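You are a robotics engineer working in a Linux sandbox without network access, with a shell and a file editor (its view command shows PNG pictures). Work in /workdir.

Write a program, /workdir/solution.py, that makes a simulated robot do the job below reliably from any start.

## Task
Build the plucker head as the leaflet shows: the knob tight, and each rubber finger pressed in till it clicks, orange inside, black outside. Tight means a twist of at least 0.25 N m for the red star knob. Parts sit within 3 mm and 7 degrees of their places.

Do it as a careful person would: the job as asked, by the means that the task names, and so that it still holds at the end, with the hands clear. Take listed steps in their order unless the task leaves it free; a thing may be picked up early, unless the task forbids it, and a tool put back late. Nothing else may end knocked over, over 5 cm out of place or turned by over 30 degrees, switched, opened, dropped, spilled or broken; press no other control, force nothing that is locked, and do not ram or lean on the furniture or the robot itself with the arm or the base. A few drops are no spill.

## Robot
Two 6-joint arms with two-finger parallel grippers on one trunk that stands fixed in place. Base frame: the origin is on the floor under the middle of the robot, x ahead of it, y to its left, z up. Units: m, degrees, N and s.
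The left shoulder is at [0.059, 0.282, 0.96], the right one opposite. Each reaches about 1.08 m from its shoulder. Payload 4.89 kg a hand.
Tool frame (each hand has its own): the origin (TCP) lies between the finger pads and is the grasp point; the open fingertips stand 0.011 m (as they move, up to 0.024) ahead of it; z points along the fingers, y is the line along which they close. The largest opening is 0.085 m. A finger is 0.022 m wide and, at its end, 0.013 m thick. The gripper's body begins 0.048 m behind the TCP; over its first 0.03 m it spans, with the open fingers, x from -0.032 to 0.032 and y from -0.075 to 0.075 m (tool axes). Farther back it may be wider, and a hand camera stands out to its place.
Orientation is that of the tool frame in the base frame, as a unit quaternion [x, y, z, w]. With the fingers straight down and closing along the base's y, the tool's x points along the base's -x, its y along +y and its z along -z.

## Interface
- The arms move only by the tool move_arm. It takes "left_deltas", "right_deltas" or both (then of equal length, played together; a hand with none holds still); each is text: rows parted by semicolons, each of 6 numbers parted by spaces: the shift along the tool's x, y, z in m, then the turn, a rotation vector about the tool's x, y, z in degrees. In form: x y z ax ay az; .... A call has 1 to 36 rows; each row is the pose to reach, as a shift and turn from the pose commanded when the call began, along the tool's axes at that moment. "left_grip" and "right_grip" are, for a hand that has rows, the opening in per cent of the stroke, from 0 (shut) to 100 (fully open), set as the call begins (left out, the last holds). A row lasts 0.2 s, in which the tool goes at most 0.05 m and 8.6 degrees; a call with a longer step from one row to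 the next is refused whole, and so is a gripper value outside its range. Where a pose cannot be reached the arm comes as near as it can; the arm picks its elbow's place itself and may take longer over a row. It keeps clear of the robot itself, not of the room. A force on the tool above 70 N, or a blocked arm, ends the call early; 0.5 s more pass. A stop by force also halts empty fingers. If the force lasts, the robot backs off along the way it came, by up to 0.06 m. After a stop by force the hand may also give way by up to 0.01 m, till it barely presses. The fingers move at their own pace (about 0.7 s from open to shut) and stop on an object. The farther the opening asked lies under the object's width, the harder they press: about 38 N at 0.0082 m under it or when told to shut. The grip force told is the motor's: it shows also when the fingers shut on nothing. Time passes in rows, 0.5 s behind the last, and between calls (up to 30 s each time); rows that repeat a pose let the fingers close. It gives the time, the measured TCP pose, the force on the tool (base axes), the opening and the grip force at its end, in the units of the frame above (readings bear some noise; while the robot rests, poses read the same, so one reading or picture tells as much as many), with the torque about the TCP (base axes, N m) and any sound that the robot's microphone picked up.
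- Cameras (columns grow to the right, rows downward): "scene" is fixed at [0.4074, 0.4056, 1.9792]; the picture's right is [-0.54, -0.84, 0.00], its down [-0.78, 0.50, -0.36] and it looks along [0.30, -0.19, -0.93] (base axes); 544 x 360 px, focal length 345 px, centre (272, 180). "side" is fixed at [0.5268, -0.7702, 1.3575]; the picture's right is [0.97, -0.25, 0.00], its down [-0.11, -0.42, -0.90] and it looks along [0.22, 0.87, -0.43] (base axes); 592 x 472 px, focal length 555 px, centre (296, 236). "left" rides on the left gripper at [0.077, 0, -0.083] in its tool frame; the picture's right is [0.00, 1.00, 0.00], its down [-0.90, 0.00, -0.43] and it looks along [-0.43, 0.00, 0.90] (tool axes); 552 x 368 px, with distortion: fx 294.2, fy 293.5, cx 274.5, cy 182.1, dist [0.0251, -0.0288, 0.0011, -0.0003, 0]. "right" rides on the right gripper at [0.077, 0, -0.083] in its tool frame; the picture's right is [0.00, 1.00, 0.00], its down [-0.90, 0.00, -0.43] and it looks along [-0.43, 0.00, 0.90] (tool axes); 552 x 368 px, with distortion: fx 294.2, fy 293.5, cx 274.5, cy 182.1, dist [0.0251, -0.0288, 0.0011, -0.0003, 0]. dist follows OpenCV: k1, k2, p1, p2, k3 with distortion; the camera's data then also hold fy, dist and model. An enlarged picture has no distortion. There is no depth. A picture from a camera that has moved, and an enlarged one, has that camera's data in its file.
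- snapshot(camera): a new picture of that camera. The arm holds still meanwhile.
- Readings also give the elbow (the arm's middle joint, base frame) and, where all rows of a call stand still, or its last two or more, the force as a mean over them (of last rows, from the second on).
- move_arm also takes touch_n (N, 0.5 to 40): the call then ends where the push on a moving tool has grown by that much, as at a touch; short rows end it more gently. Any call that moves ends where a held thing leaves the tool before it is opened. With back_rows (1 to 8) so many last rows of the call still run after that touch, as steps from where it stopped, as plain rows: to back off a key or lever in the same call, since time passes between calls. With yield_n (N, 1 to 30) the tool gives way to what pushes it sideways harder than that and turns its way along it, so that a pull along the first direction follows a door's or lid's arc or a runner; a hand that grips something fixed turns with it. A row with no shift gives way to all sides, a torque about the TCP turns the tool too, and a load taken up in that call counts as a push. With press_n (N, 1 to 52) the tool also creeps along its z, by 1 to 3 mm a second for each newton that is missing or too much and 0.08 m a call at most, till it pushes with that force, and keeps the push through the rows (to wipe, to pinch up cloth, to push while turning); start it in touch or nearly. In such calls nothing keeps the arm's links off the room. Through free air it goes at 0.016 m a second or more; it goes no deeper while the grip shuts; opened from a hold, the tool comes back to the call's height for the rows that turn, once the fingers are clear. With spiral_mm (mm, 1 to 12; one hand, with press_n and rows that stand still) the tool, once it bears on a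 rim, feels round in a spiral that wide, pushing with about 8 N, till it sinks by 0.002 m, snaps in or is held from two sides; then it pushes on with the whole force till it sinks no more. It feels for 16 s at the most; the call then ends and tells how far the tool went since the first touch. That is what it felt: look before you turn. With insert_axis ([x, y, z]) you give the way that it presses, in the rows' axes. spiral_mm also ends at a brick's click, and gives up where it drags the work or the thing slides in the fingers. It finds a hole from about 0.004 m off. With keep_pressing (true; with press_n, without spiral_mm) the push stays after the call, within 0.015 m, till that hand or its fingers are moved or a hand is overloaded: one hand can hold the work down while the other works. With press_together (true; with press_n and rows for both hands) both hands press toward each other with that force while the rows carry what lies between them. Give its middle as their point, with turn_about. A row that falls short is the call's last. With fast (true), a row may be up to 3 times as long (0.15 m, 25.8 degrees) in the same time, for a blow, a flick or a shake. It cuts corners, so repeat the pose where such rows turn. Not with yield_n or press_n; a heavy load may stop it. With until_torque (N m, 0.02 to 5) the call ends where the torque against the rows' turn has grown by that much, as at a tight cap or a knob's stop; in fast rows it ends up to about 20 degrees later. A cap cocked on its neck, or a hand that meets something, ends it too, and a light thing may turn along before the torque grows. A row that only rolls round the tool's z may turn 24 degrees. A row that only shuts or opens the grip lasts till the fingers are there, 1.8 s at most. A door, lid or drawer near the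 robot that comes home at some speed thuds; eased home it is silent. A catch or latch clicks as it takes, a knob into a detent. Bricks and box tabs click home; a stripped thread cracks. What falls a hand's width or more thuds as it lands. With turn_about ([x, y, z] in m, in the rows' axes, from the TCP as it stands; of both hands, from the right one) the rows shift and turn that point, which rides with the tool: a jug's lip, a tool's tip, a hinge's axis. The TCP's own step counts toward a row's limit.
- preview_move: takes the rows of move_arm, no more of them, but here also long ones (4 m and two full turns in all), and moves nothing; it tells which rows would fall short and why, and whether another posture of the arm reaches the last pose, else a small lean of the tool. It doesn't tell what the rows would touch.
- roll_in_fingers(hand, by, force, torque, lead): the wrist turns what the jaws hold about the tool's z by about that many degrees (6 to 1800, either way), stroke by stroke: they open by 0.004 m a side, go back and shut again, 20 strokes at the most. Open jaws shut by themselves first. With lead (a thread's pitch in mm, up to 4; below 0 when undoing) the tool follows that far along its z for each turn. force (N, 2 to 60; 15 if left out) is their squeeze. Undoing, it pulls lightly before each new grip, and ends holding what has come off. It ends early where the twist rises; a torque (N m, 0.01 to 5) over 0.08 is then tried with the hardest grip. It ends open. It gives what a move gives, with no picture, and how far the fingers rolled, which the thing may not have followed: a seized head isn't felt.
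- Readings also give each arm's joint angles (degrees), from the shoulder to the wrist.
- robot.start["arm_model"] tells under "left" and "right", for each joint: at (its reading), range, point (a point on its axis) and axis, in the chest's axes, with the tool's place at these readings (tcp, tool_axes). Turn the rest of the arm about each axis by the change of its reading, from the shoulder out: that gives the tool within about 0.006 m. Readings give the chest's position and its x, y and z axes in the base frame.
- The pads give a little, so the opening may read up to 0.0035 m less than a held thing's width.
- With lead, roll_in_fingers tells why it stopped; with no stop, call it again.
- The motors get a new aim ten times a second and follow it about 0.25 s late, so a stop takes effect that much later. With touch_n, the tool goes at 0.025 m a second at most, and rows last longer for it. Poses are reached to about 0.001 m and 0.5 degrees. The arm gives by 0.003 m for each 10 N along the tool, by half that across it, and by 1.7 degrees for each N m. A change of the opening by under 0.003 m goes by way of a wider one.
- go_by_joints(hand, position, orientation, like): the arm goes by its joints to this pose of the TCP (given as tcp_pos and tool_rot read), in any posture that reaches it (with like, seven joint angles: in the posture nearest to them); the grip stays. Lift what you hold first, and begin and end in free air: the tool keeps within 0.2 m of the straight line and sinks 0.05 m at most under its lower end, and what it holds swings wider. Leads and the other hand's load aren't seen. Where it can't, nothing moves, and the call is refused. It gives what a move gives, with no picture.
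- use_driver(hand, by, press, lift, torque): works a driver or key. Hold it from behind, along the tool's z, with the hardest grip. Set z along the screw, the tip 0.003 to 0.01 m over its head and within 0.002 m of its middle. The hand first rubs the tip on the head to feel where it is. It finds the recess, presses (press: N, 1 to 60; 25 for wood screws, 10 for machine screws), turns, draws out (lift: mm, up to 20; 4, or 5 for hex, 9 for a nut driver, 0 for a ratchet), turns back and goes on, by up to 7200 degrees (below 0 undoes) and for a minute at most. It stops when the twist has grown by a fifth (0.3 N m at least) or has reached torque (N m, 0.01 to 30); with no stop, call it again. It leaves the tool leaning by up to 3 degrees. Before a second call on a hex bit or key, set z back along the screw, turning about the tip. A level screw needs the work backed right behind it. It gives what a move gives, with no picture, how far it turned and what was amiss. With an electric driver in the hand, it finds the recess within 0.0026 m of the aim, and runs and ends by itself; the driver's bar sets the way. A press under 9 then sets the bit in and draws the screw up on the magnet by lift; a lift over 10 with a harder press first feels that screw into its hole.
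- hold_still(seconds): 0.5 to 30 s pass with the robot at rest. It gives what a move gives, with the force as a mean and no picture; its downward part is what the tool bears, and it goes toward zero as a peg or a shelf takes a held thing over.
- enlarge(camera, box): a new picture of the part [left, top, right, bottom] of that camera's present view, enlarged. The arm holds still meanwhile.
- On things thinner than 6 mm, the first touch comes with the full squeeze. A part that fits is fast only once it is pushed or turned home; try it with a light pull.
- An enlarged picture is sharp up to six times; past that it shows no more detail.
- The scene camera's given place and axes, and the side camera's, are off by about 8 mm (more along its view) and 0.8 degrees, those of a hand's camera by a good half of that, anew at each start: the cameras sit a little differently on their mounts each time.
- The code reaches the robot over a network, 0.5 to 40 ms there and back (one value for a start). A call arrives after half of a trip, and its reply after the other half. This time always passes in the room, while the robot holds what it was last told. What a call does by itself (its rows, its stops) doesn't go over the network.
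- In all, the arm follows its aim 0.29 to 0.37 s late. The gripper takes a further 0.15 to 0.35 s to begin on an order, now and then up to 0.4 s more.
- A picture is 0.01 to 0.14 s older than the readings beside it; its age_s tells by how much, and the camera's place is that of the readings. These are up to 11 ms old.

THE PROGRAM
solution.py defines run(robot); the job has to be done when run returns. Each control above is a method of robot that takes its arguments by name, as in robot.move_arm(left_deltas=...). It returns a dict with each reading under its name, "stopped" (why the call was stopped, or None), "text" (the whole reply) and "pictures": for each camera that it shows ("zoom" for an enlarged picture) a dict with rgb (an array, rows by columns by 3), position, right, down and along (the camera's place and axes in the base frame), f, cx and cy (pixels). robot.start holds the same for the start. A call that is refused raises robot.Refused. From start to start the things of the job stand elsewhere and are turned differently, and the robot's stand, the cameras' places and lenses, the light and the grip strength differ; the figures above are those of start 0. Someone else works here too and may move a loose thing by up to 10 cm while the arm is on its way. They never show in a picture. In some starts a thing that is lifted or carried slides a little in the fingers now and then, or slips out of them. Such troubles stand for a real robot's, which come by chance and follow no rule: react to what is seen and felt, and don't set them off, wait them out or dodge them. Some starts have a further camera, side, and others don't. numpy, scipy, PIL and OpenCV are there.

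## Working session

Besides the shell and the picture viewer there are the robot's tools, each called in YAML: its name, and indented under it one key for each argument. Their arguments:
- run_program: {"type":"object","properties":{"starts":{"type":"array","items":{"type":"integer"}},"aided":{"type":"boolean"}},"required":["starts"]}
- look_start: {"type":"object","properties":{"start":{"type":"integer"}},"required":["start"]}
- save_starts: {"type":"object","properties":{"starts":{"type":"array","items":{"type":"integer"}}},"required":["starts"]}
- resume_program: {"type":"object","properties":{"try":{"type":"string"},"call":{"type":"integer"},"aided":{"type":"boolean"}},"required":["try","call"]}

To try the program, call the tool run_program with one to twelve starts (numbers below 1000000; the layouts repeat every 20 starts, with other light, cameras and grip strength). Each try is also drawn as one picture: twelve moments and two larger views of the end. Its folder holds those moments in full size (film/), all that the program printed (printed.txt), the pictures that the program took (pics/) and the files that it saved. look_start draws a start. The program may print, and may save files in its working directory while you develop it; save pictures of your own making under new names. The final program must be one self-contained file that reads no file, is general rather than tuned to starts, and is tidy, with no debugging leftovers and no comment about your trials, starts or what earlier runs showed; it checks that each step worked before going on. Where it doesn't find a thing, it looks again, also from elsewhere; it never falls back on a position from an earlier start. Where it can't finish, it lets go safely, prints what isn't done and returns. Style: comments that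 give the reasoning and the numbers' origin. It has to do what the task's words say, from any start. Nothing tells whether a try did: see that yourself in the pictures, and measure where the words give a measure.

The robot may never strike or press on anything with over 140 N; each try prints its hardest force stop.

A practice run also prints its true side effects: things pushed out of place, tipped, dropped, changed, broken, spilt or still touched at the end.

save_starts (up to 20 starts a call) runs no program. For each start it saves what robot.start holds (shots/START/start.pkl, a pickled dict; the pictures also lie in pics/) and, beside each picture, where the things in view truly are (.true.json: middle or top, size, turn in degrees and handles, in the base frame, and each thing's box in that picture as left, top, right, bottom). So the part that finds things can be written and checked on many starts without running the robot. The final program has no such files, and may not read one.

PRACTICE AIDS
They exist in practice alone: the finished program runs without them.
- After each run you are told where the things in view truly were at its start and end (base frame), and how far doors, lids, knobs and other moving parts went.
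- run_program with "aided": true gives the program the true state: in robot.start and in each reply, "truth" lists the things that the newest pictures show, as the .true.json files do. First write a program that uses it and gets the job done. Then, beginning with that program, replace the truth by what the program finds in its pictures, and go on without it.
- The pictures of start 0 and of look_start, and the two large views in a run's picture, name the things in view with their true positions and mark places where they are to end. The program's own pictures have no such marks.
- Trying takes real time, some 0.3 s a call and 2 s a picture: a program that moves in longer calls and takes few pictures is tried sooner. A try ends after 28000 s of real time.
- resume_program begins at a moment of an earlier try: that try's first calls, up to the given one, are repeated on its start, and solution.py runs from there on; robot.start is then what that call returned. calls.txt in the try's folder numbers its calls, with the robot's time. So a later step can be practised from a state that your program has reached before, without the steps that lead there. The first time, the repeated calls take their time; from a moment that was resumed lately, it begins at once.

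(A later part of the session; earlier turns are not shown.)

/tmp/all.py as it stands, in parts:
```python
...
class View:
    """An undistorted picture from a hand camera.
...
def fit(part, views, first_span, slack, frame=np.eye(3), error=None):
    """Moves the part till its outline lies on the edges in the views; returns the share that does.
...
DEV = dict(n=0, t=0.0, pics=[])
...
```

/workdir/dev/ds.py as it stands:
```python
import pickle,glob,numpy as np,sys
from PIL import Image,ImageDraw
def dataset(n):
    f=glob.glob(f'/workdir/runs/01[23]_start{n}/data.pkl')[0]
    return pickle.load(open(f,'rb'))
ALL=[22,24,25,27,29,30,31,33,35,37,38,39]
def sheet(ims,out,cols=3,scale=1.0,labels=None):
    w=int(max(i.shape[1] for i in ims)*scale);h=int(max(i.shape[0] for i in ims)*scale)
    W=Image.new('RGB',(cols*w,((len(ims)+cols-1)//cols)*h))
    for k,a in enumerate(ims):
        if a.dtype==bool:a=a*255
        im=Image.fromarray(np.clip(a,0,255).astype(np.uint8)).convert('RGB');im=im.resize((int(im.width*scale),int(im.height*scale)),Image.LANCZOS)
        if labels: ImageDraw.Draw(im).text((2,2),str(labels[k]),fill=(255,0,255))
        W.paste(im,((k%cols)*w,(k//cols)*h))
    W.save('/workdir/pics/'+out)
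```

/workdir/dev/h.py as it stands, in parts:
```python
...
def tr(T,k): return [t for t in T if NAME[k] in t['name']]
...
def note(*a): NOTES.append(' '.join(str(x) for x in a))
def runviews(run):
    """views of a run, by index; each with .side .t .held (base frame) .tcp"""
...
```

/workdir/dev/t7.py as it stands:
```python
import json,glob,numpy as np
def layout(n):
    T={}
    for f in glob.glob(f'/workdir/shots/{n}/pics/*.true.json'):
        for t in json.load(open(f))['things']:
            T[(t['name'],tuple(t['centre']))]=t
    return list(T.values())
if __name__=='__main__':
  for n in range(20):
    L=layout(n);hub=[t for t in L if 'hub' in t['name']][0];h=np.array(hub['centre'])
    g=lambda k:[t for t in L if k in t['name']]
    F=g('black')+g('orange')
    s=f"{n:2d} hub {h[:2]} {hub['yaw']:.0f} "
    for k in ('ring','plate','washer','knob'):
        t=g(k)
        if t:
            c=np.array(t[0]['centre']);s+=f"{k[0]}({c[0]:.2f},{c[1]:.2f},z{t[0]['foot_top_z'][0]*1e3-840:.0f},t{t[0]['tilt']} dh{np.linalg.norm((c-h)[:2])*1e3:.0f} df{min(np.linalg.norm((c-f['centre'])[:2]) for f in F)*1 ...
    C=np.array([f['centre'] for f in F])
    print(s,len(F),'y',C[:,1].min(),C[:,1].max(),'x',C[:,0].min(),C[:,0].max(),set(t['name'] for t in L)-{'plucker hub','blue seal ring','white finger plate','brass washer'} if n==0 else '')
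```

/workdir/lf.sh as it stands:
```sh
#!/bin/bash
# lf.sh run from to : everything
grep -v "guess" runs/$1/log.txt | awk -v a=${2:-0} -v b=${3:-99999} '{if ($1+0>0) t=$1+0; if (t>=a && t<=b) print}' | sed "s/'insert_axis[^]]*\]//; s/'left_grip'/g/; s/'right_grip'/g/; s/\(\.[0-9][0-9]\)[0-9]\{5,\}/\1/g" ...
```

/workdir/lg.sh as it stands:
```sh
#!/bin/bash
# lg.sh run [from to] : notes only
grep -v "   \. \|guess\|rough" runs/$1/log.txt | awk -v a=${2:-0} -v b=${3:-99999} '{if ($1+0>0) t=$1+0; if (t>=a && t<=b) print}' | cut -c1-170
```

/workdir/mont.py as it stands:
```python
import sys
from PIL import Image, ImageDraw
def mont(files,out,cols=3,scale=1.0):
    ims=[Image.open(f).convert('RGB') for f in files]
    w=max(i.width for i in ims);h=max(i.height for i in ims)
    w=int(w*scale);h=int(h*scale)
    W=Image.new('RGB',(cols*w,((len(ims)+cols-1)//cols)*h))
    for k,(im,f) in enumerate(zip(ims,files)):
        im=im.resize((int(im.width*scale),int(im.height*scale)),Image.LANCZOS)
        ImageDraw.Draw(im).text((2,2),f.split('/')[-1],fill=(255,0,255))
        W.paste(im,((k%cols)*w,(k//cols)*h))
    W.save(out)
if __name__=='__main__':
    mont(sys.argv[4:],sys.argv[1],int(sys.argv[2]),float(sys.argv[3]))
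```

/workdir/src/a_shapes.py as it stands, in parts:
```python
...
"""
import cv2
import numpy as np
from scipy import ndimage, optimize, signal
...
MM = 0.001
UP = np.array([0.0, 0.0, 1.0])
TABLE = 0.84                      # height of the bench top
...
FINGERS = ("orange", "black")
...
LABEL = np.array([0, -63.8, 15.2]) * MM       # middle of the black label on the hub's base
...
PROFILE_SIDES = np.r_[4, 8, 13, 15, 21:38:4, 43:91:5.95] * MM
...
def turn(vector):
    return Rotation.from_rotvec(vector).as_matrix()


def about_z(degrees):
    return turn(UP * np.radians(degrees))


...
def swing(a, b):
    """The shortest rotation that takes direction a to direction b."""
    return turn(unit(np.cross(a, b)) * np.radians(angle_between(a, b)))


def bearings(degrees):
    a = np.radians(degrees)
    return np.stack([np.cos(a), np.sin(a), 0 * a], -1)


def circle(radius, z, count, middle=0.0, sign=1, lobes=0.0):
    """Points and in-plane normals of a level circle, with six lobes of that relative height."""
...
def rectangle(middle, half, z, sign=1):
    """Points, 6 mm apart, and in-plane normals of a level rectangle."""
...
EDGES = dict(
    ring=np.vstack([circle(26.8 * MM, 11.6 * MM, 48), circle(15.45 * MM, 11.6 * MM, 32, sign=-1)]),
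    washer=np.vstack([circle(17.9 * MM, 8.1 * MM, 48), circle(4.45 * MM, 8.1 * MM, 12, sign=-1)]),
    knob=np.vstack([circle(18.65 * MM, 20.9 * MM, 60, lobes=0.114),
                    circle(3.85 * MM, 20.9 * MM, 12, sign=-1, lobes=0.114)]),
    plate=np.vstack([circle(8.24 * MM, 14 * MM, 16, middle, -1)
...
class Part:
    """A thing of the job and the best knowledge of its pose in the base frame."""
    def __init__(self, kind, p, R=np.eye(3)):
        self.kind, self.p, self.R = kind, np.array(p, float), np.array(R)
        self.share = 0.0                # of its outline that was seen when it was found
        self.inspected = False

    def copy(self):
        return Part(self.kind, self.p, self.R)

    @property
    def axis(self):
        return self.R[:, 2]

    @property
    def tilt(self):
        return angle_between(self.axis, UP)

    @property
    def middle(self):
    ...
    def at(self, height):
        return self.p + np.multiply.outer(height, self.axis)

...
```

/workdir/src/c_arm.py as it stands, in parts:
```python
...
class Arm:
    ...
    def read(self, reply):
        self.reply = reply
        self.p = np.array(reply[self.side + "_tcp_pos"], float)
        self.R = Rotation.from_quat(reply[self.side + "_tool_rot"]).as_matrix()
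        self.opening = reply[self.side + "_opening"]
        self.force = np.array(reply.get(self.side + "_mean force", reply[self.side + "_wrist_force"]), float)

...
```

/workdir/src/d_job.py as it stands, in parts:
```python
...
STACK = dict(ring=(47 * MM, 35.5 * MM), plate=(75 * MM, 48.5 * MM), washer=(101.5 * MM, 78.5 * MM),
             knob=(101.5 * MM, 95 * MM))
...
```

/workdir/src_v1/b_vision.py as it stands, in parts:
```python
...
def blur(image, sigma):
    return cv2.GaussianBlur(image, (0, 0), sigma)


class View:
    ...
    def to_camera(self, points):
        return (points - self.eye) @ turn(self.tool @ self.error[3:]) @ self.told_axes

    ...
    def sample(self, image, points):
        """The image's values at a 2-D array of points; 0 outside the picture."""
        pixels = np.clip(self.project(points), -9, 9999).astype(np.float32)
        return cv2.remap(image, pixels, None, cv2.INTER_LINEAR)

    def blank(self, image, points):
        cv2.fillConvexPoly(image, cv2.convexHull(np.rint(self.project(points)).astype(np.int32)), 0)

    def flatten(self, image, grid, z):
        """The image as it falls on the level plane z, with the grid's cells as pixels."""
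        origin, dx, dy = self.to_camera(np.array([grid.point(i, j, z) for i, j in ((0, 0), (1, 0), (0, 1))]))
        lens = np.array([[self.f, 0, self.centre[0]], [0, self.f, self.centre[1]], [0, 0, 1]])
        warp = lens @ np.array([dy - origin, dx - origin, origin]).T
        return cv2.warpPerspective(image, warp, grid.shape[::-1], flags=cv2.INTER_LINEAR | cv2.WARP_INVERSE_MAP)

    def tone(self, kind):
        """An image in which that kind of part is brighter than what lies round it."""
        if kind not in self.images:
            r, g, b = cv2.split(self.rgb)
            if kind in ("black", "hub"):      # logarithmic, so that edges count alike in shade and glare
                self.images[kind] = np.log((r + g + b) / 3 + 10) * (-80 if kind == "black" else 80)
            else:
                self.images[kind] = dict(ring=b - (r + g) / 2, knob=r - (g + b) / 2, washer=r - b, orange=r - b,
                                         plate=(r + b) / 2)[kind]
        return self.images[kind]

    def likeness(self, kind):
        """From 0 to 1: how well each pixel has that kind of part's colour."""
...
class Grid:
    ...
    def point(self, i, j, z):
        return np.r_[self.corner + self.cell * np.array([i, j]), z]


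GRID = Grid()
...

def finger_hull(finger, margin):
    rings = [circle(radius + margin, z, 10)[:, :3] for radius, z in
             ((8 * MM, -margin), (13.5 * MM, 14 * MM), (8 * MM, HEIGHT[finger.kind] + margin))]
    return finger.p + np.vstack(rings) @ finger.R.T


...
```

```bash
cd /workdir && ./lg.sh 017_start57 380 | grep -v "fed\|in hand\|delivery\|tray\|pairs" | grep -v "^      black.* tilt [01]\.. " | head -90; for r in 45 50 51; do echo == $r; grep -B3 MISHAP runs/017_start$r/log.txt | cut -c1-170; done
```

```text
 392.5 calibrate right 0.87 plate [903.9 212.3 888.6] tilt 0.0 yaw 19.7 [-1.7   0.43  2.21] [-0.2   0.11 -0.06]
 419.6 fingers 
      orange [ 739.  -285.7  839.9] tilt 0.3 yaw 0.0 0.93 True 
      orange [ 724.5 -146.9  840.1] tilt 0.2 yaw 0.0 0.85 True 
      orange [ 725.  -199.4  839.6] tilt 0.3 yaw -0.0 0.83 True 
      orange [ 914.2 -308.9  892.1] tilt 118.3 yaw -25.7 0.49 True 
      black [1014.8  789.5  839.5] tilt 46.7 yaw -130.5 0.48 False
 452.5 [0.38 0.38 0.37 0.26 0.24 0.26]
 452.5 inspect orange [ 919.  -306.3  900.9] tilt 124.2 yaw -29.2 0.38
 452.5 CHOICE orange [ 739.  -285.7  839.9] tilt 0.3 yaw 0.0 -> orange [947.7 227.9 890.6] tilt 0.0 yaw 0.0 left 37.50 None
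 464.3 last look left orange [ 739.5 -284.2  840.5] tilt 0.6 yaw 0.0 0.82 [0.34 1.63 0.52] cost 1.80
 488.9 CHOICE orange [ 725.  -199.4  839.6] tilt 0.3 yaw -0.0 -> orange [919.9 169.4 890.6] tilt 0.0 yaw 0.0 left 22.50 None
 494.3 last look left orange [ 725.3 -198.3  840.4] tilt 0.2 yaw 0.0 0.91 [0.1  1.03 0.81] cost 0.80
 517.0 CHOICE orange [ 724.5 -146.9  840.1] tilt 0.2 yaw 0.0 -> orange [861.4 197.2 890.6] tilt 0.0 yaw 0.0 left 15.00 None
 522.5 last look left orange [ 724.7 -145.6  840.8] tilt 0.2 yaw 0.0 0.91 [0.04 1.29 0.69] cost 0.30
 544.9 MISHAP no orange finger is to be seen
 576.5 fingers 
      orange [ 928.  -273.7  855.6] tilt 93.9 yaw -51.0 0.63 True 
      black [959.1 741.1 921.6] tilt 141.7 yaw 44.0 0.51 False 
      black [992.1 216.3 943.6] tilt 126.8 yaw 16.4 0.46 False
 598.5 [0.72 0.73 0.72 0.4  0.39 0.38]
 598.5 inspect orange [ 928.2 -272.8  855.7] tilt 94.0 yaw -51.1 0.72
 598.5 CHOICE orange [ 928.2 -272.8  855.7] tilt 94.0 yaw -51.1 -> orange [889.2 255.7 890.6] tilt 0.0 yaw 0.0 left 7.50 None
 604.8 last look right orange [ 928.3 -272.2  855.9] tilt 94.4 yaw -51.2 0.92 [ 0.    0.61 -0.02] cost 81.10
 608.2 MISHAP the jaws met something beside the orange part
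 644.2 fingers 
      orange [ 928.8 -274.5  855.1] tilt 94.4 yaw -51.0 0.89 True 
      black [ 854.5 -327.1  852.6] tilt 85.0 yaw 117.9 0.77 True 
      black [981.8 737.6 917.7] tilt 146.1 yaw 33.5 0.55 False
 672.7 [0.95 0.95 0.95 0.51 0.5  0.5 ]
 672.7 inspect orange [ 928.4 -273.   855.4] tilt 94.0 yaw -51.1 0.95
 672.7 CHOICE orange [ 928.4 -273.   855.4] tilt 94.0 yaw -51.1 -> orange [889.2 255.7 890.6] tilt 0.0 yaw 0.0 left 7.50 None
 678.7 last look right orange [ 928.4 -272.4  855.6] tilt 94.2 yaw -51.2 0.92 [-0.07  0.48  0.07] cost 11.00
 685.3 MISHAP the jaws did not close on the orange part alone
 719.7 fingers 
      orange [ 928.5 -274.8  854.7] tilt 93.8 yaw -50.1 0.87 True 
      black [ 854.3 -326.9  852.9] tilt 84.8 yaw 117.9 0.75 True
 745.9 [0.94 0.94 0.94 0.49 0.49 0.49]
 745.9 inspect orange [ 928.3 -273.4  855.2] tilt 94.0 yaw -50.7 0.94
 745.9 CHOICE orange [ 928.3 -273.4  855.2] tilt 94.0 yaw -50.7 -> orange [889.2 255.7 890.6] tilt 0.0 yaw 0.0 left 7.50 None
 751.9 last look right orange [ 928.2 -272.5  855.5] tilt 94.2 yaw -50.8 0.92 [-0.22  0.77  0.05] cost 19.00
 757.4 MISHAP the jaws did not close on the orange part alone
 791.8 fingers 
      orange [ 928.1 -274.7  855.7] tilt 94.6 yaw -50.2 0.88 True 
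      black [ 854.9 -326.9  852.4] tilt 84.6 yaw 117.9 0.75 True 
      black [1018.8  794.3  836.6] tilt 47.7 yaw -138.3 0.48 False 
      black [1088.6  246.5  862.8] tilt 51.3 yaw -150.1 0.47 False
 813.1 [0.95 0.95 0.95 0.5  0.5  0.5 ]
 813.1 inspect orange [ 928.  -273.8  855.3] tilt 94.0 yaw -50.5 0.95
 813.1 CHOICE orange [ 928.  -273.8  855.3] tilt 94.0 yaw -50.5 -> orange [889.2 255.7 890.6] tilt 0.0 yaw 0.0 left 7.50 None
 818.7 last look right orange [ 928.1 -272.8  855.6] tilt 94.2 yaw -50.6 0.92 [0.06 0.85 0.18] cost 27.00
 825.7 MISHAP the jaws did not close on the orange part alone
== 45
 128.3    . l n=2  p=[683.7 269.6 913.5] F=[-0.4 -0.3  0.5] T=[-0.02, -0.01, -0.02] o=51.2  
 131.2    . l n=8 {'touch_n': 6} p=[683.7 269.5 865.7] F=[-1.8  0.5  1.8] T=[-0.08, -0.04, -0.03] o=50.7 stopped in row 8 (left hand): the force on the tool changed by as
 133.1    . l n=1 {'left_grip': 0.0} p=[684.4 269.1 872.9] F=[ 0.9  0.3 11.4] T=[-0.09, 0.0, 0.03] o=0.0  
 133.1 MISHAP the jaws did not close on the washer part alone
== 50
 577.2    . r n=2  p=[ 871.  -160.5  924.5] F=[ 0.7  0.5 -0.6] T=[-0.03, 0.0, 0.03] o=36.9  
 580.1    . r n=8 {'touch_n': 6} p=[ 869.7 -163.1  874.3] F=[-0.5  0.  -0.5] T=[0.01, 0.01, -0.03] o=36.9  
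 581.4    . r n=1 {'right_grip': 0.0} p=[ 869.6 -162.9  874.3] F=[-0.2  0.1  0.1] T=[0.02, 0.0, 0.02] o=27.0  
 581.4 MISHAP the jaws did not close on the black part alone
--
 743.3    . r n=2  p=[ 911.2 -341.   922.4] F=[ 0.1  0.4 -0.5] T=[0.01, -0.01, 0.05] o=36.9  
 746.2    . r n=8 {'touch_n': 6} p=[ 911.2 -340.4  873.7] F=[-0.1  0.2  0.4] T=[0.03, 0.01, 0.04] o=36.9  
 747.5    . r n=1 {'right_grip': 0.0} p=[ 911.1 -340.4  873.7] F=[-0.   0.3 -0.1] T=[0.02, -0.03, 0.02] o=26.6  
 747.5 MISHAP the jaws did not close on the black part alone
== 51
 841.4 fed black [858.6  63.3 889.8] tilt 0.8 yaw -15.8 [ 0.82 -0.22 -0.38]
 842.7    . l n=1 {'left_grip': 35.411764705882355} p=[853.8  66.7 983.4] F=[-0.5  0.3  0.3] T=[-0.01, 0.01, 0.03] o=30.2  
 843.8    . l n=2  p=[ 852.8   66.5 1024.8] F=[-0.4 -1.3 -0.6] T=[-0.01, 0.01, 0.03] o=30.2  
 843.8 MISHAP no black finger is to be seen
--
 894.9    . r n=2  p=[902.7 -19.3 929.9] F=[-0.7 -0.4 -0.8] T=[0.02, 0.03, -0.01] o=36.7  
 898.0    . r n=8 {'touch_n': 6} p=[900.8 -19.1 874.9] F=[-0.5  0.5  0.6] T=[0.0, 0.02, 0.0] o=36.7  
 899.3    . r n=1 {'right_grip': 0.0} p=[900.9 -19.2 875. ] F=[0.4 0.  0.3] T=[0.02, -0.06, 0.02] o=26.5  
 899.3 MISHAP the jaws did not close on the black part alone
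--
 962.9    . r n=2  p=[903.  -19.  928.4] F=[ 0.2  0.9 -0.2] T=[0.0, 0.01, -0.01] o=37.1  
 966.0    . r n=8 {'touch_n': 6} p=[904.2 -20.  873.5] F=[-0.5 -0.1 -1. ] T=[0.01, 0.02, 0.01] o=37.1  
 967.5    . r n=1 {'right_grip': 0.0} p=[904.1 -19.9 873.6] F=[-0.3 -0.1  0.2] T=[-0.04, 0.03, -0.01] o=26.8  
 967.5 MISHAP the jaws did not close on the black part alone
--
1023.8    . r n=2  p=[904.6 -18.7 930.2] F=[-1.  -0.4 -0.3] T=[0.0, 0.0, -0.02] o=36.9  
1026.9    . r n=8 {'touch_n': 6} p=[904.7 -18.6 874.7] F=[ 0.3 -0.3 -0.4] T=[-0.03, 0.0, -0.03] o=36.9  
1028.4    . r n=1 {'right_grip': 0.0} p=[904.7 -18.7 874.7] F=[-0.2 -0.   0.2] T=[0.02, 0.01, -0.02] o=25.8  
1028.4 MISHAP the jaws did not close on the black part alone
```

```bash
cd /workdir && ./lf.sh 017_start45 120 136; ./lg.sh 017_start45 20 200 | grep -i washer; ./lg.sh 017_start51 400 900 | grep -v "fed\|in hand\|delivery\|tray\|pairs\|last look\|CHOICE" | grep -v "^      .* tilt [01]\.. "; ls runs/017_start57/v*_0452.jpg runs/017_start57/v*_0598.jpg runs/017_start57/v*_0604.jpg runs/017_start45/v*_012*.jpg;  python3 mont.py pics/a.png 3 0.8 runs/017_start57/v*_0452.jpg runs/017_start57/v*_0598.jpg runs/017_start57/v*_0604.jpg runs/017_start57/v*_0678.jpg runs/017_start45/v*_012[6-9].jpg
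```

```text
 120.1    . l n=4 {g: 99.99} p=[ 710.2  111.2 1011.2] F=[ 0.3 -0.1 -0.7] T=[0.0, -0.01, 0.0] o=85.2  
 122.2    . l n=7 {g: 99.99} p=[ 767.8  121.3 1031.9] F=[-0.3 -0.1 -0.1] T=[0.04, -0.02, 0.01] o=85.2  
 122.2 [0.96]
 122.2 inspect plate [778.3 112.6 887.9] tilt 0.1 yaw 5.9 0.96
 124.9    . l n=8 {g: 60.0} p=[683.4 272.9 988.6] F=[-0.1 -0.6 -0.4] T=[0.03, -0.02, 0.01] o=51.2  
 126.1    . l n=3  p=[682.6 272.7 912.9] F=[ 0.4 -0.1 -0.1] T=[0.01, -0.02, 0.02] o=51.2  
 126.1 last look left washer [679.2 272.2 838.2] tilt 14.1 yaw -0.1 0.60 [-1.45 -2.14 -1.07] cost 25.50
 127.2    . l n=2  p=[683.4 270.4 912.3] F=[-0.3 -0.5  0.4] T=[-0.01, -0.02, -0.02] o=51.2  
 128.3    . l n=2  p=[683.7 269.6 913.5] F=[-0.4 -0.3  0.5] T=[-0.02, -0.01, -0.02] o=51.2  
 131.2    . l n=8 {'touch_n': 6} p=[683.7 269.5 865.7] F=[-1.8  0.5  1.8] T=[-0.08, -0.04, -0.03] o=50.7 stopped in row 8 (left hand): the force on the tool changed by as much as was asked; the comman
 133.1    . l n=1 {g: 0.0} p=[684.4 269.1 872.9] F=[ 0.9  0.3 11.4] T=[-0.09, 0.0, 0.03] o=0.0  
 133.1 MISHAP the jaws did not close on the washer part alone
 135.2    . l n=1 {g: 14.11} p=[684.5 269.  873.7] F=[-0.4  0.3  3. ] T=[0.0, -0.01, -0.02] o=11.7  
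  44.7 inspect washer [680.6 274.1 839.2] tilt 12.4 yaw 0.2 0.72
 126.1 last look left washer [679.2 272.2 838.2] tilt 14.1 yaw -0.1 0.60 [-1.45 -2.14 -1.07] cost 25.50
 133.1 MISHAP the jaws did not close on the washer part alone
 156.9 inspect washer [670.7 274.1 839.5] tilt 0.9 yaw -0.0 0.93
 176.8 last look left washer [670.6 273.9 839.3] tilt 0.1 yaw -0.0 0.86 [-0.04 -0.11 -0.14] cost 0.00
 183.9 delivery left washer [779.1 111.9 917.8] tilt 0.1 yaw -173.8 cost 0.00 spin 22
 187.2 in hand washer [0.81] [ 0.47 -0.82 -0.03] [ 0.09  0.63 -0.  ]
 192.9 fed washer [778.9 112.  917.9] tilt 0.2 yaw -14.5 [-0.18  0.15  0.15]
 199.0 inspect washer [779.2 111.9 918.2] tilt 0.4 yaw -14.5 0.87
 426.3 fingers 
      black [ 913.8 -279.2  860.3] tilt 97.8 yaw 0.3 0.86 True 
      black [903.  -41.7 854.4] tilt 79.8 yaw 82.9 0.56 True 
      black [919.6 695.8 920.2] tilt 145.0 yaw 50.2 0.46 False
 581.3 [0.87 0.87 0.87 0.6  0.61 0.6 ]
 581.3 inspect black [ 913.4 -279.4  861.4] tilt 98.2 yaw 0.1 0.87
 589.3 [0.45 0.46 0.44 0.32 0.35 0.32]
 589.3 inspect black [902.5 -41.7 857. ] tilt 83.6 yaw 82.1 0.45
 647.5 handover cost 0.90 [ 0.75 -0.07  1.08] [ 0.74  0.66 -0.11] [0.   0.64 0.77]
 843.8 MISHAP no black finger is to be seen
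 875.0 fingers 
      black [898.9 -41.  859.7] tilt 97.1 yaw 69.4 0.80 True 
      black [961.5 179.9 934.3] tilt 129.8 yaw 22.2 0.46 False 
      black [919.3 705.  903.9] tilt 125.8 yaw 7.2 0.46 False
 889.7 [0.86 0.86 0.86 0.48 0.38 0.48]
 889.7 inspect black [899.  -41.  860.6] tilt 97.6 yaw 69.2 0.86
 899.3 MISHAP the jaws did not close on the black part alone
runs/017_start45/v025_0122.jpg
runs/017_start45/v026_0122.jpg
runs/017_start45/v027_0126.jpg
runs/017_start57/v055_0452.jpg
runs/017_start57/v056_0452.jpg
runs/017_start57/v057_0452.jpg
runs/017_start57/v079_0598.jpg
runs/017_start57/v080_0598.jpg
runs/017_start57/v081_0598.jpg
runs/017_start57/v082_0604.jpg
```

View /workdir/pics/a.png

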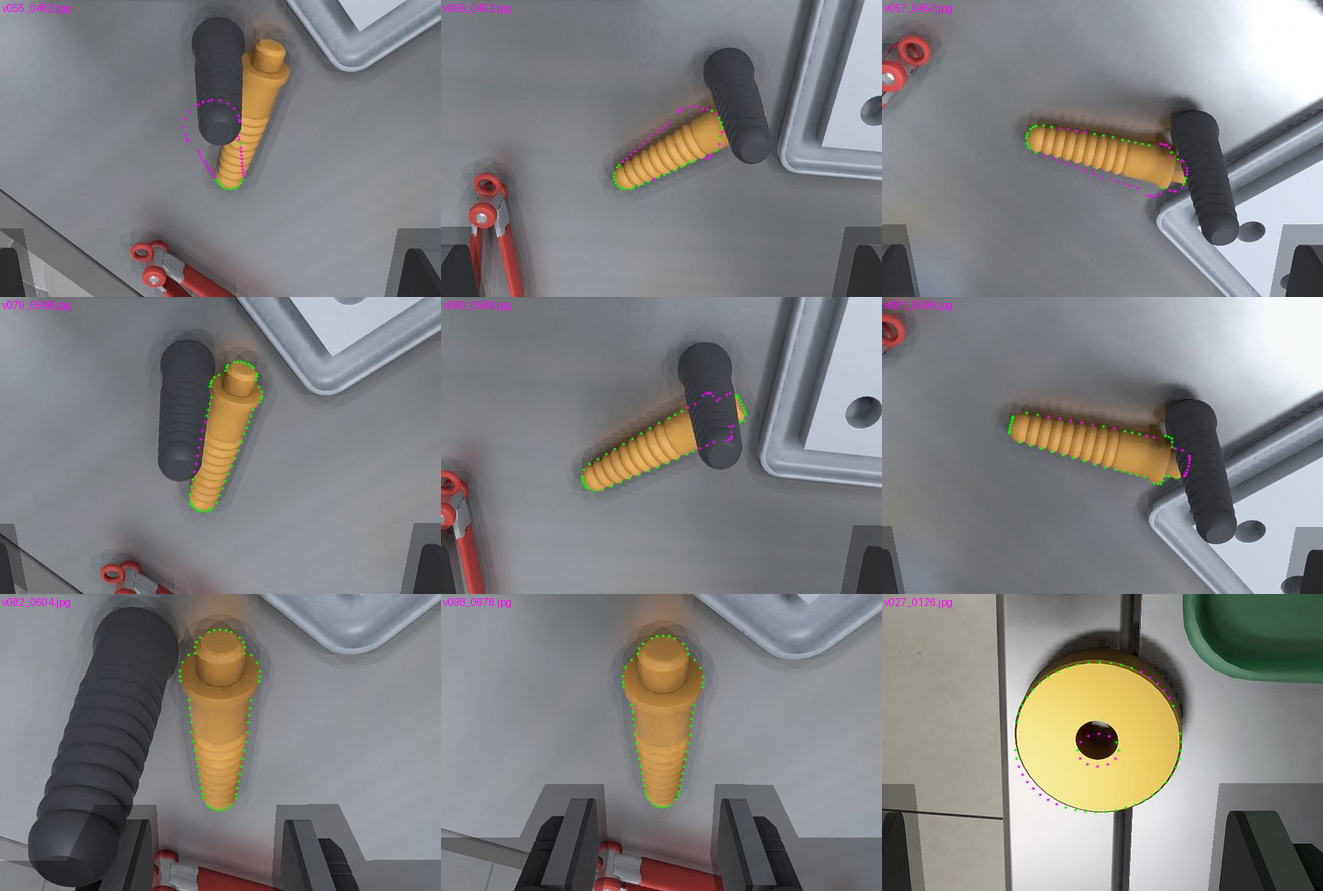

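```bash
cd /workdir && cat > dev/t9.py <<'EOF'
import h
from h import *
from t7 import layout
import re,os
rng=np.random.default_rng(0)
old_tone=View.tone
MODE=dict(t='lin')
def tone(self,kind):
    if MODE['t']=='lin' or kind not in('washer','ring'): return old_tone(self,kind)
    key=(kind,MODE['t'])
    if key not in self.images:
        r,g,b=cv2.split(self.rgb);d=old_tone(self,kind)
        self.images[key]=d*100/((r+g+b)/3+MODE['t'])
    return self.images[key]
View.tone=tone
oldo=Part.outline
def outline(self,eye):
    if MODE['sil']: return oldo(self,eye)
    k=self.kind;h.EDGES['x']=h.EDGES[k];self.kind='x'
    try: return oldo(self,eye)
    finally: self.kind=k
Part.outline=outline
modes=[('lin',1),('lin',0),(10,1),(40,1)]
tot={m:[] for m in modes}
for d in sorted(glob.glob('/workdir/runs/01[567]_*')):
    run=os.path.basename(d);n=int(run.split('start')[1]);L=layout(n%20)
    V=runviews(run);log=open(d+'/log.txt').read()
    hub=np.array([t for t in L if 'hub' in t['name']][0]['centre'])
    seen={}
    for t,kind,p in re.findall(r'([\d.]+) inspect (ring|washer) \[(.*?)\]',log):
        t=float(t);p=np.array(p.split(),float)/1e3
        on=np.linalg.norm((p-hub)[:2])<.01
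        if (kind,on) in seen: continue
        seen[kind,on]=1
        T=tr(L,kind)[0]
        true=np.r_[hub[:2],.84+STACK[kind][1]] if on else np.r_[T['centre'][:2],T['foot_top_z'][0]]
        vs=[V[k] for k in [k for k,l in enumerate(V.L) if l[-1]<=t+.05][-2:]]
        s=f'{run[-2:]} {kind:6s} {int(on)}';bad=0
        for m in modes:
            MODE['t'],MODE['sil']=m;res=[]
            for k in range(6):
                g=Part(kind,true+rng.normal(0,1.5*MM,3),turn(rng.normal(0,.05,3)))
                fit(g,vs,6*MM,(6,6,6,8,8,15));sh=fit(g,vs,2*MM,(6,6,6,8,8,15));res.append(np.r_[np.linalg.norm(g.p-true)*1e3,g.tilt,sh])
            res=np.array(res);tot[m].append(res);s+=f' | {np.round(np.median(res,0),2)} max {res[:,1].max():4.1f}';bad+=res[:,1].max()>3
        if bad>1 or bad==1 and kind=='ring': print(s)
for m in modes:
    r=np.vstack(tot[m]);print(m,'bad',(r[:,1]>3).mean().round(3),'median',np.median(r,0),'good share min',r[r[:,1]<3,2].min().round(2),'bad share max',r[r[:,1]>3,2].max(initial=0).round(2))
EOF
cd dev && time python3 t9.py
```

```text
('lin', 1) bad 0.01 median [0.89 0.63 0.87] good share min 0.81 bad share max 0.67
('lin', 0) bad 0.224 median [0.93 0.31 0.89] good share min 0.82 bad share max 0.78
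(10, 1) bad 0.0 median [0.85 0.8  0.86] good share min 0.81 bad share max 0.0
(40, 1) bad 0.0 median [0.84 0.78 0.85] good share min 0.81 bad share max 0.0
real	1m32.903s
user	1m32.156s
sys	0m0.380s
```

```bash
cd /workdir && python3 - <<'EOF'
p='/workdir/src/b_vision.py';s=open(p).read()
old=s[s.index("            else:\n                self.images[kind] = dict(ring=b"):s.index("        return self.images[kind]\n\n    def likeness")]
new='''            elif kind in ("ring", "washer"):  # relative to the brightness, so that a shaded wall counts as the part
                self.images[kind] = (b - (r + g) / 2 if kind == "ring" else r - b) * 100 / ((r + g + b) / 3 + 25)
            else:
                self.images[kind] = dict(knob=r - (g + b) / 2, orange=r - b, plate=(r + b) / 2)[kind]
'''
s=s.replace(old,new);open(p,'w').write(s)
EOF
grep guess runs/017_start51/log.txt | awk '$1>426 && $1<427' | cut -c1-120 | grep -v " [01] \[0.[89]"; python3 mont.py pics/a.png 3 0.8 runs/017_start51/v*_0589.jpg $(ls runs/017_start51/v*_0426.jpg | sed -n '5,10p')
```

```text
 426.3    guess black [ 875.51 -140.26  894.39] 1 [0.78] 0.93
 426.3    guess black [833.72  12.25 893.17] 0 [0.11] 0.79
 426.3    guess black [878.89   3.32 889.78] 0 [0.08] 0.63
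 426.3    guess black [941.14 705.57 888.04] 0 [0.1] 0.72
 426.3    guess black [ 961.83 -279.    853.78] 98 [0.86 0.61 0.85 0.46 0.85 0.48] 0.91
 426.3    guess black [899.62   2.17 870.5 ] 129 [0.29 0.3 ] 0.91
 426.3    guess black [ 682.18 -265.44  837.67] 85 [0.22 0.3  0.25 0.26 0.23 0.29] 0.57
 426.3    guess black [908.84   5.66 862.96] 80 [0.44 0.39 0.56 0.29 0.35 0.34] 0.79
 426.3    guess black [819.23  12.53 914.54] 56 [0.17 0.22] 0.89
 426.3    guess black [859.46 -31.62 847.89] 90 [0.3  0.34 0.28 0.35 0.29 0.33] 0.72
 426.3    guess black [680.07 -92.58 835.68] 89 [0.3  0.22] 0.59
 426.3    guess black [ 633.13 -191.72  935.33] 98 [0.34 0.32 0.31 0.21 0.32 0.31] 0.73
 426.3    guess black [ 631.62 -191.26  939.05] 94 [0.32 0.23 0.29 0.23 0.26 0.21] 0.75
 426.3    guess black [869.87 -30.96 847.3 ] 101 [0.33 0.36 0.33 0.28 0.32 0.29] 0.63
 426.3    guess black [937.41 717.19 880.48] 145 [0.46 0.28 0.37 0.32 0.42 0.28] 0.8
 426.3    guess black [ 633.08 -191.64  935.5 ] 98 [0.34 0.24 0.32 0.2  0.35 0.25] 0.74
 426.3    guess black [638.25 348.31 917.97] 83 [0.24 0.32 0.32 0.33 0.29 0.32] 0.8
 426.3    guess black [632.91 344.33 930.86] 107 [0.34 0.36 0.29 0.36 0.34 0.37] 0.79
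 426.3    guess black [639.21 356.22 916.14] 83 [0.31 0.32 0.31 0.32 0.3  0.31] 0.8
 426.3    guess black [850.55  16.86 891.62] 51 [0.16 0.17] 0.81
```

View /workdir/pics/a.png

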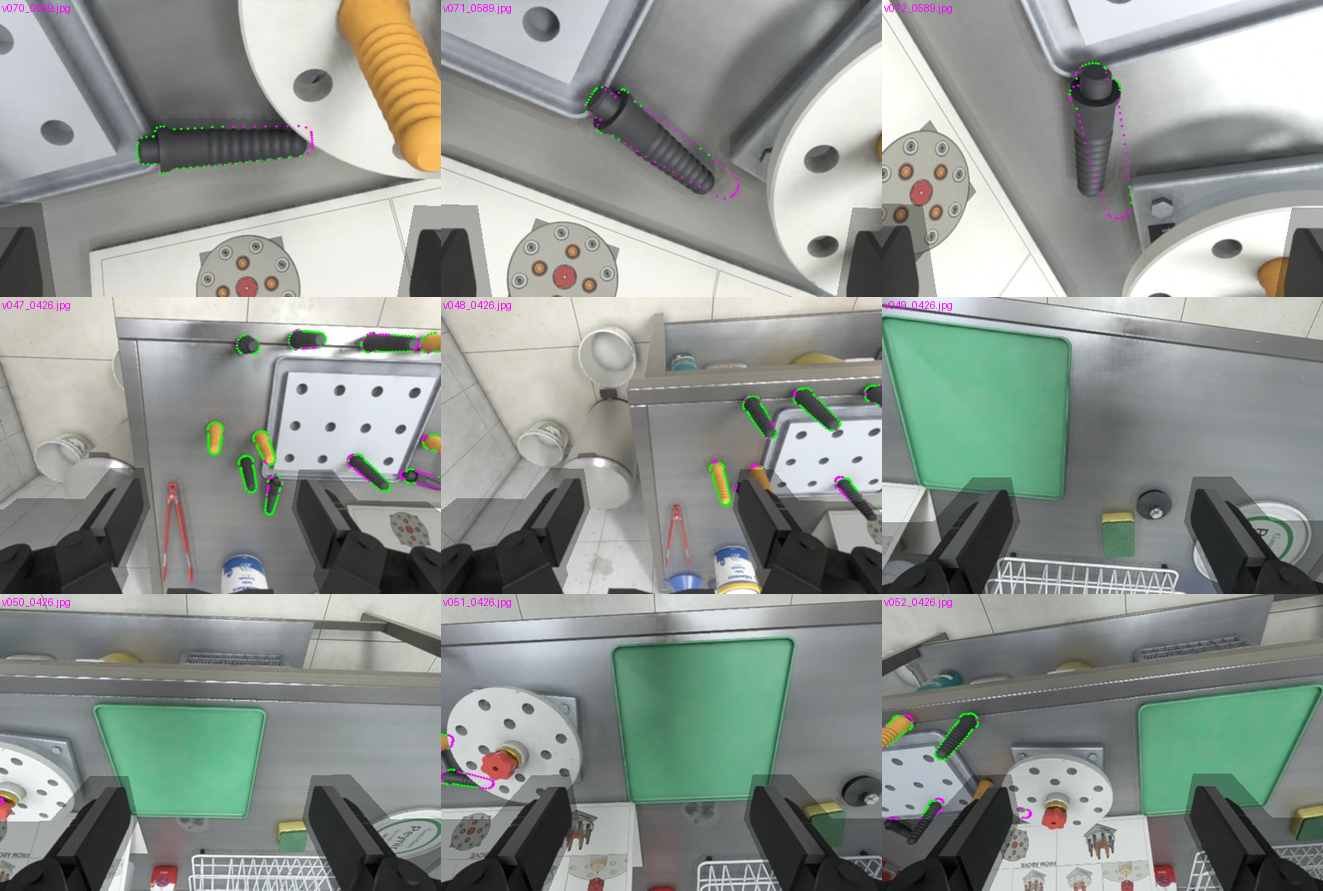

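```bash
cd /workdir && cat dev/t5.py | head -40; python3 - <<'EOF'
p='/workdir/src/b_vision.py';s=open(p).read()
a=s.index("def finger_hull(")
s=s[:a]+'''def hide(part, views):
    """Takes a finger, or the hub's black label, out of the views' clear sight."""
    if part.kind == "hub":
        points = LABEL + rectangle(0.0, (50 * MM, 12 * MM), 0)[:, :3]
    else:
        points = np.vstack([circle(radius * MM, z * MM, 10)[:, :3] for radius, z in ((9.5, -1.5), (15, 14), (9.5, 98.5))])
    points = part.p + points @ part.R.T
    for view in views:
        if view.to_camera(points)[:, 2].min() > 0.02:
            view.blank(view.clear, points)


def support(finger, views):
    """From 0 to 1: how well the views that see the finger's axis show its colour there."""
    line = finger.at(np.linspace(18, 88, 12) * MM)[None]
    clear = np.array([view.sample(view.clear, line) for view in views])
    like = np.array([view.sample(view.likeness(finger.kind), line) for view in views])
    return np.mean((clear * like).sum(0) / (clear.sum(0) + 0.5))


def finger_guesses(colour, views, slanting):
    """Rough poses of fingers, as lists of alternatives: upright ones, then slanting ones if asked for.

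    A voxel counts as solid to the degree that every view which sees it shows the colour there."""
    heights = TABLE + np.arange(6, 103, 6) * MM
    images = [np.dstack([view.clear * view.likeness(colour), view.clear]) for view in views]
    sums = np.array([sum(view.flatten(image, GRID, z) for view, image in zip(views, images)) for z in heights])
    solid = (sums[..., 0] / (sums[..., 1] + 0.7)) ** 2
    column = blur(solid[(heights > TABLE + 0.02) & (heights < TABLE + 0.09)].mean(0), 1.5)
    cells = np.argwhere((column == ndimage.maximum_filter(column, 7)) & (column > 0.4))
    for i, j in sorted(cells, key=lambda cell: -column[tuple(cell)]):
        yield [Part(colour, GRID.point(i, j, TABLE + 2 * MM))]
    if not slanting:
        return
    smooth = ndimage.gaussian_filter(solid, (0.5, 1.5, 1.5))
    seeds = np.argwhere((smooth == ndimage.maximum_filter(smooth, (3, 9, 9))) & (smooth > 0.4))
    slopes = np.radians(np.arange(-50, 51, 10))[:, None, None]
    directions = (np.cos(slopes) * bearings(np.arange(0, 180, 6.0)) + np.sin(slopes) * UP).reshape(-1, 3)
    steps = np.arange(-20, 21) * 4 * MM
    scale = np.array([GRID.cell, GRID.cell, heights[1] - heights[0]])
    for k, i, j in sorted(seeds, key=lambda seed: -smooth[tuple(seed)])[:60]:
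        # The best 80 mm stretch of any line through the seed, and that of the nearly level lines.
        lines = np.array([i, j, k]) + directions[:, None] * steps[:, None] / scale
        values = ndimage.map_coordinates(smooth, np.moveaxis(lines[..., [2, 0, 1]], -1, 0), order=1)
        means = ndimage.uniform_filter1d(values, 21, axis=1, mode="constant")
        for best in {means.argmax(), (means * (np.abs(directions[:, 2:]) < 0.2)).argmax()}:
            line, step = np.unravel_index(best, means.shape)
            if means[line, step] > 0.35:
                middle = GRID.point(i, j, heights[k]) + directions[line] * steps[step]
                yield [Part(colour, middle - way * back * MM, swing(UP, way))       # either end may be the foot
                       for back in (48, 40, 56) for way in (directions[line], -directions[line])]


def find_fingers(views, known):
    """The fingers in the views, in any pose, other than the known parts; best first.

    Each finger that is found is hidden, so that it neither vouches for a phantom nor counts against
    a finger behind it. Clear fits are taken at once, doubtful ones last and best first."""
    views = [view.copy() for view in views]
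    for part in known:
        hide(part, views)
    found = []

    def accept(finger):
        if support(finger, views) > 0.55:
            found.append(finger)
            hide(finger, views)

    for slanting in (False, True):
        doubtful = []
        for colour in FINGERS:
            for guesses in finger_guesses(colour, views, slanting):
                if support(guesses[0], views) < 0.5:
                    continue
                slack = (4, 4, 4, 1, 1, 1) if len(guesses) == 1 else (8, 8, 8, 12, 12, 12)
                near = [view for view in views if view.sample(view.clear, guesses[0].at(PROFILE_SIDES)[None]).any()]
                shares = [fit(guess, near, 6 * MM, slack) for guess in guesses[:2]]
                if max(shares) > 0.3:
                    shares += [fit(guess, near, 6 * MM, slack) for guess in guesses[2:]]
                finger = guesses[np.argmax(shares)]
                finger.share = fit(finger, near, 4 * MM, slack) if max(shares) > 0.4 else 0
                note("   guess", colour, finger.middle * 1e3, round(finger.tilt), np.round(shares, 2), finger.share, support(finger, views))  #DEV
                if finger.share > 0.75:
                    accept(finger)
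                elif finger.share > 0.45:
                    doubtful.append(finger)
    for finger in sorted(doubtful, key=lambda finger: -finger.share):
        accept(finger)
    return sorted(found, key=lambda finger: -finger.share)
'''
s=s.replace('''    @property
    def eye(self):''','''    def copy(self):
        """The same view with a clear sight of its own."""
        twin = copy.copy(self)
        twin.clear = self.clear.copy()
        return twin

    @property
    def eye(self):''')
open(p,'w').write(s)
p='/workdir/src/a_shapes.py';s=open(p).read()
s=s.replace("import cv2\n","import copy\n\nimport cv2\n").replace("        self.inspected = False\n","");open(p,'w').write(s)
EOF
cat > dev/t10.py <<'EOF'
import h
from h import *
from t7 import layout
import re,os,time
h.note=lambda *a:None
def one(run):
    d='/workdir/runs/'+run;n=int(run.split('start')[1]);L=layout(n%20)
    V=runviews(run);log=open(d+'/log.txt').read()
    T=[t for t in L if 'hub' in t['name']][0];hub=Part('hub',np.r_[T['centre'][:2],.84],about_z(T['yaw']))
    t0=float(re.search(r'([\d.]+) calibrate right',log).group(1))
    t1=[float(x) for x in re.findall(r'([\d.]+) fingers',log) if float(x)>t0][0]
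    idx=[k for k,l in enumerate(V.L) if l[-1]<=t1+.05][-12:]
    t=time.time();F=find_fingers([V[k] for k in idx],[hub]);t=time.time()-t
    TF=tr(L,'black')+tr(L,'orange');s=f'{run} {t:.0f}s n={len(F)} '
    for f in F:
        e=min(np.linalg.norm(f.middle-q['centre']) for q in TF if f.kind in q['name'])*1e3
        if e>4 or f.share<.75 or f.tilt>3: s+=f'\n    {f.kind} {np.round(f.middle*1e3)} tilt {f.tilt:.0f} share {f.share:.2f} err {e:.0f}'
    miss=[(q['name'][:5],q['centre']) for q in TF if min([np.linalg.norm(f.middle-q['centre']) for f in F if f.kind in q['name']]+[1])>.006]
    return s+(f'\n    MISSED {miss}' if miss else '')
if __name__=='__main__':
    import multiprocessing as mp
    runs=[os.path.basename(d) for p in sys.argv[1:] for d in sorted(glob.glob('/workdir/runs/'+p))]
    with mp.Pool(2) as P:
        for s in P.imap(one,runs): print(s)
EOF
cd dev && OMP_NUM_THREADS=1 python3 t10.py '016_*' '017_*'
```

```text
from h import *
cal=pickle.load(open('cal.pkl','rb'));ims=[]
def rect(v,f):
    e=unit(np.cross(f.axis,v.eye-f.middle));S=np.arange(-8,105,.1)*MM;Rr=np.arange(-18,18,.1)*MM
    P=f.p+S[None,:,None]*f.axis+Rr[:,None,None]*e
    im=cv2.remap(v.rgb,v.project(P).astype(np.float32),None,cv2.INTER_CUBIC).clip(0,255);im=(255*(im/255)**.6).astype(np.uint8).copy()
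    for s in range(0,101,5):
        for r in range(-15,16,5):cv2.circle(im,(80+s*10,180+r*10),2 if s%10==0 else 1,(255,0,0),-1)
    print(angle_between(f.axis,unit(v.eye-f.middle)));return im
for n,ks in((27,[2]),(35,[0,3])):
    V,T,err=views(n)
    for s in err:err[s][:]=cal[n][s]
    F=find_fingers(V['lying'][:3],[]);F=[f for f in F if f.tilt>80]
    for k in ks:ims.append(rect(V['lying'][k],F[0]))
import vis0
pic=vis0.load('/workdir/runs/005_start1/pics/045_zoom.png');v=View(pic,np.zeros(3),np.eye(3),.085,np.zeros(6));v.clear[:]=1
v0=vis0.View(pic,np.r_[np.array([1.9,-0.8,1.41])*1e-3,np.radians([0.122,0.016,-0.341])]);v.told_eye=v0.p;v.told_axes=v0.R
f=Part('orange' if v.rgb[184,276,0]>100 else 'black',[0.632,-0.079,0.84]);fit(f,[v],3*MM,(1,1,.01,.01,.01,.01));ims.append(rect(v,f))
sheet(ims,'a.png',1)
016_start41 34s n=13 
    orange [ 724. -386.  888.] tilt 0 share 0.92 err 111
    black [918. 666. 875.] tilt 41 share 0.47 err 686
016_start43 29s n=15 
    orange [ 742. -473.  889.] tilt 1 share 0.87 err 80
    orange [ 760. -145.  888.] tilt 0 share 0.67 err 0
    black [ 610. -278.  883.] tilt 40 share 0.54 err 42
    black [ 617. -366.  867.] tilt 137 share 0.47 err 53
    black [604. 351. 902.] tilt 41 share 0.46 err 498
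016_start46 25s n=12 
    orange [ 647. -392.  888.] tilt 0 share 0.85 err 193
017_start42 28s n=14 
    black [ 911. -147.  853.] tilt 98 share 0.81 err 2
    orange [ 824. -259.  894.] tilt 0 share 0.79 err 70
    black [941. 192. 885.] tilt 125 share 0.48 err 172
    black [615. 406. 864.] tilt 90 share 0.46 err 422
017_start45 24s n=13 
    orange [ 750. -141.  894.] tilt 0 share 0.90 err 195
    black [ 961. -159.  852.] tilt 98 share 0.87 err 3
    orange [904. 139. 888.] tilt 1 share 0.57 err 1
    black [940. 729. 874.] tilt 111 share 0.48 err 494
017_start47 28s n=15 
    black [ 906. -138.  870.] tilt 74 share 0.95 err 2
    orange [ 911. -205.  855.] tilt 98 share 0.89 err 276
    black [ 605. -176.  906.] tilt 37 share 0.49 err 51
    black [605. 359. 902.] tilt 46 share 0.48 err 375
    black [ 618. -267.  867.] tilt 129 share 0.47 err 48
017_start50 27s n=13 
    black [ 893. -148.  858.] tilt 92 share 0.94 err 1
    orange [ 659. -489.  888.] tilt 0 share 0.87 err 168
    black [ 934. -335.  853.] tilt 98 share 0.85 err 2
    black [ 830. -263.  895.] tilt 1 share 0.72 err 1
    black [ 605. -277.  898.] tilt 35 share 0.46 err 103
017_start51 36s n=14 
    black [ 962. -279.  854.] tilt 98 share 0.86 err 2
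    orange [ 840. -315.  889.] tilt 0 share 0.86 err 82
    black [916.   4. 854.] tilt 98 share 0.78 err 1
    black [ 686. -217.  859.] tilt 73 share 0.48 err 57
    black [937. 717. 883.] tilt 145 share 0.46 err 714
017_start57 25s n=15 
    orange [ 958. -311.  853.] tilt 94 share 0.74 err 223
    black [748. -37. 839.] tilt 90 share 0.48 err 53
    black [ 743. -131.  843.] tilt 88 share 0.47 err 65
    black [990. 762. 874.] tilt 47 share 0.46 err 705
```

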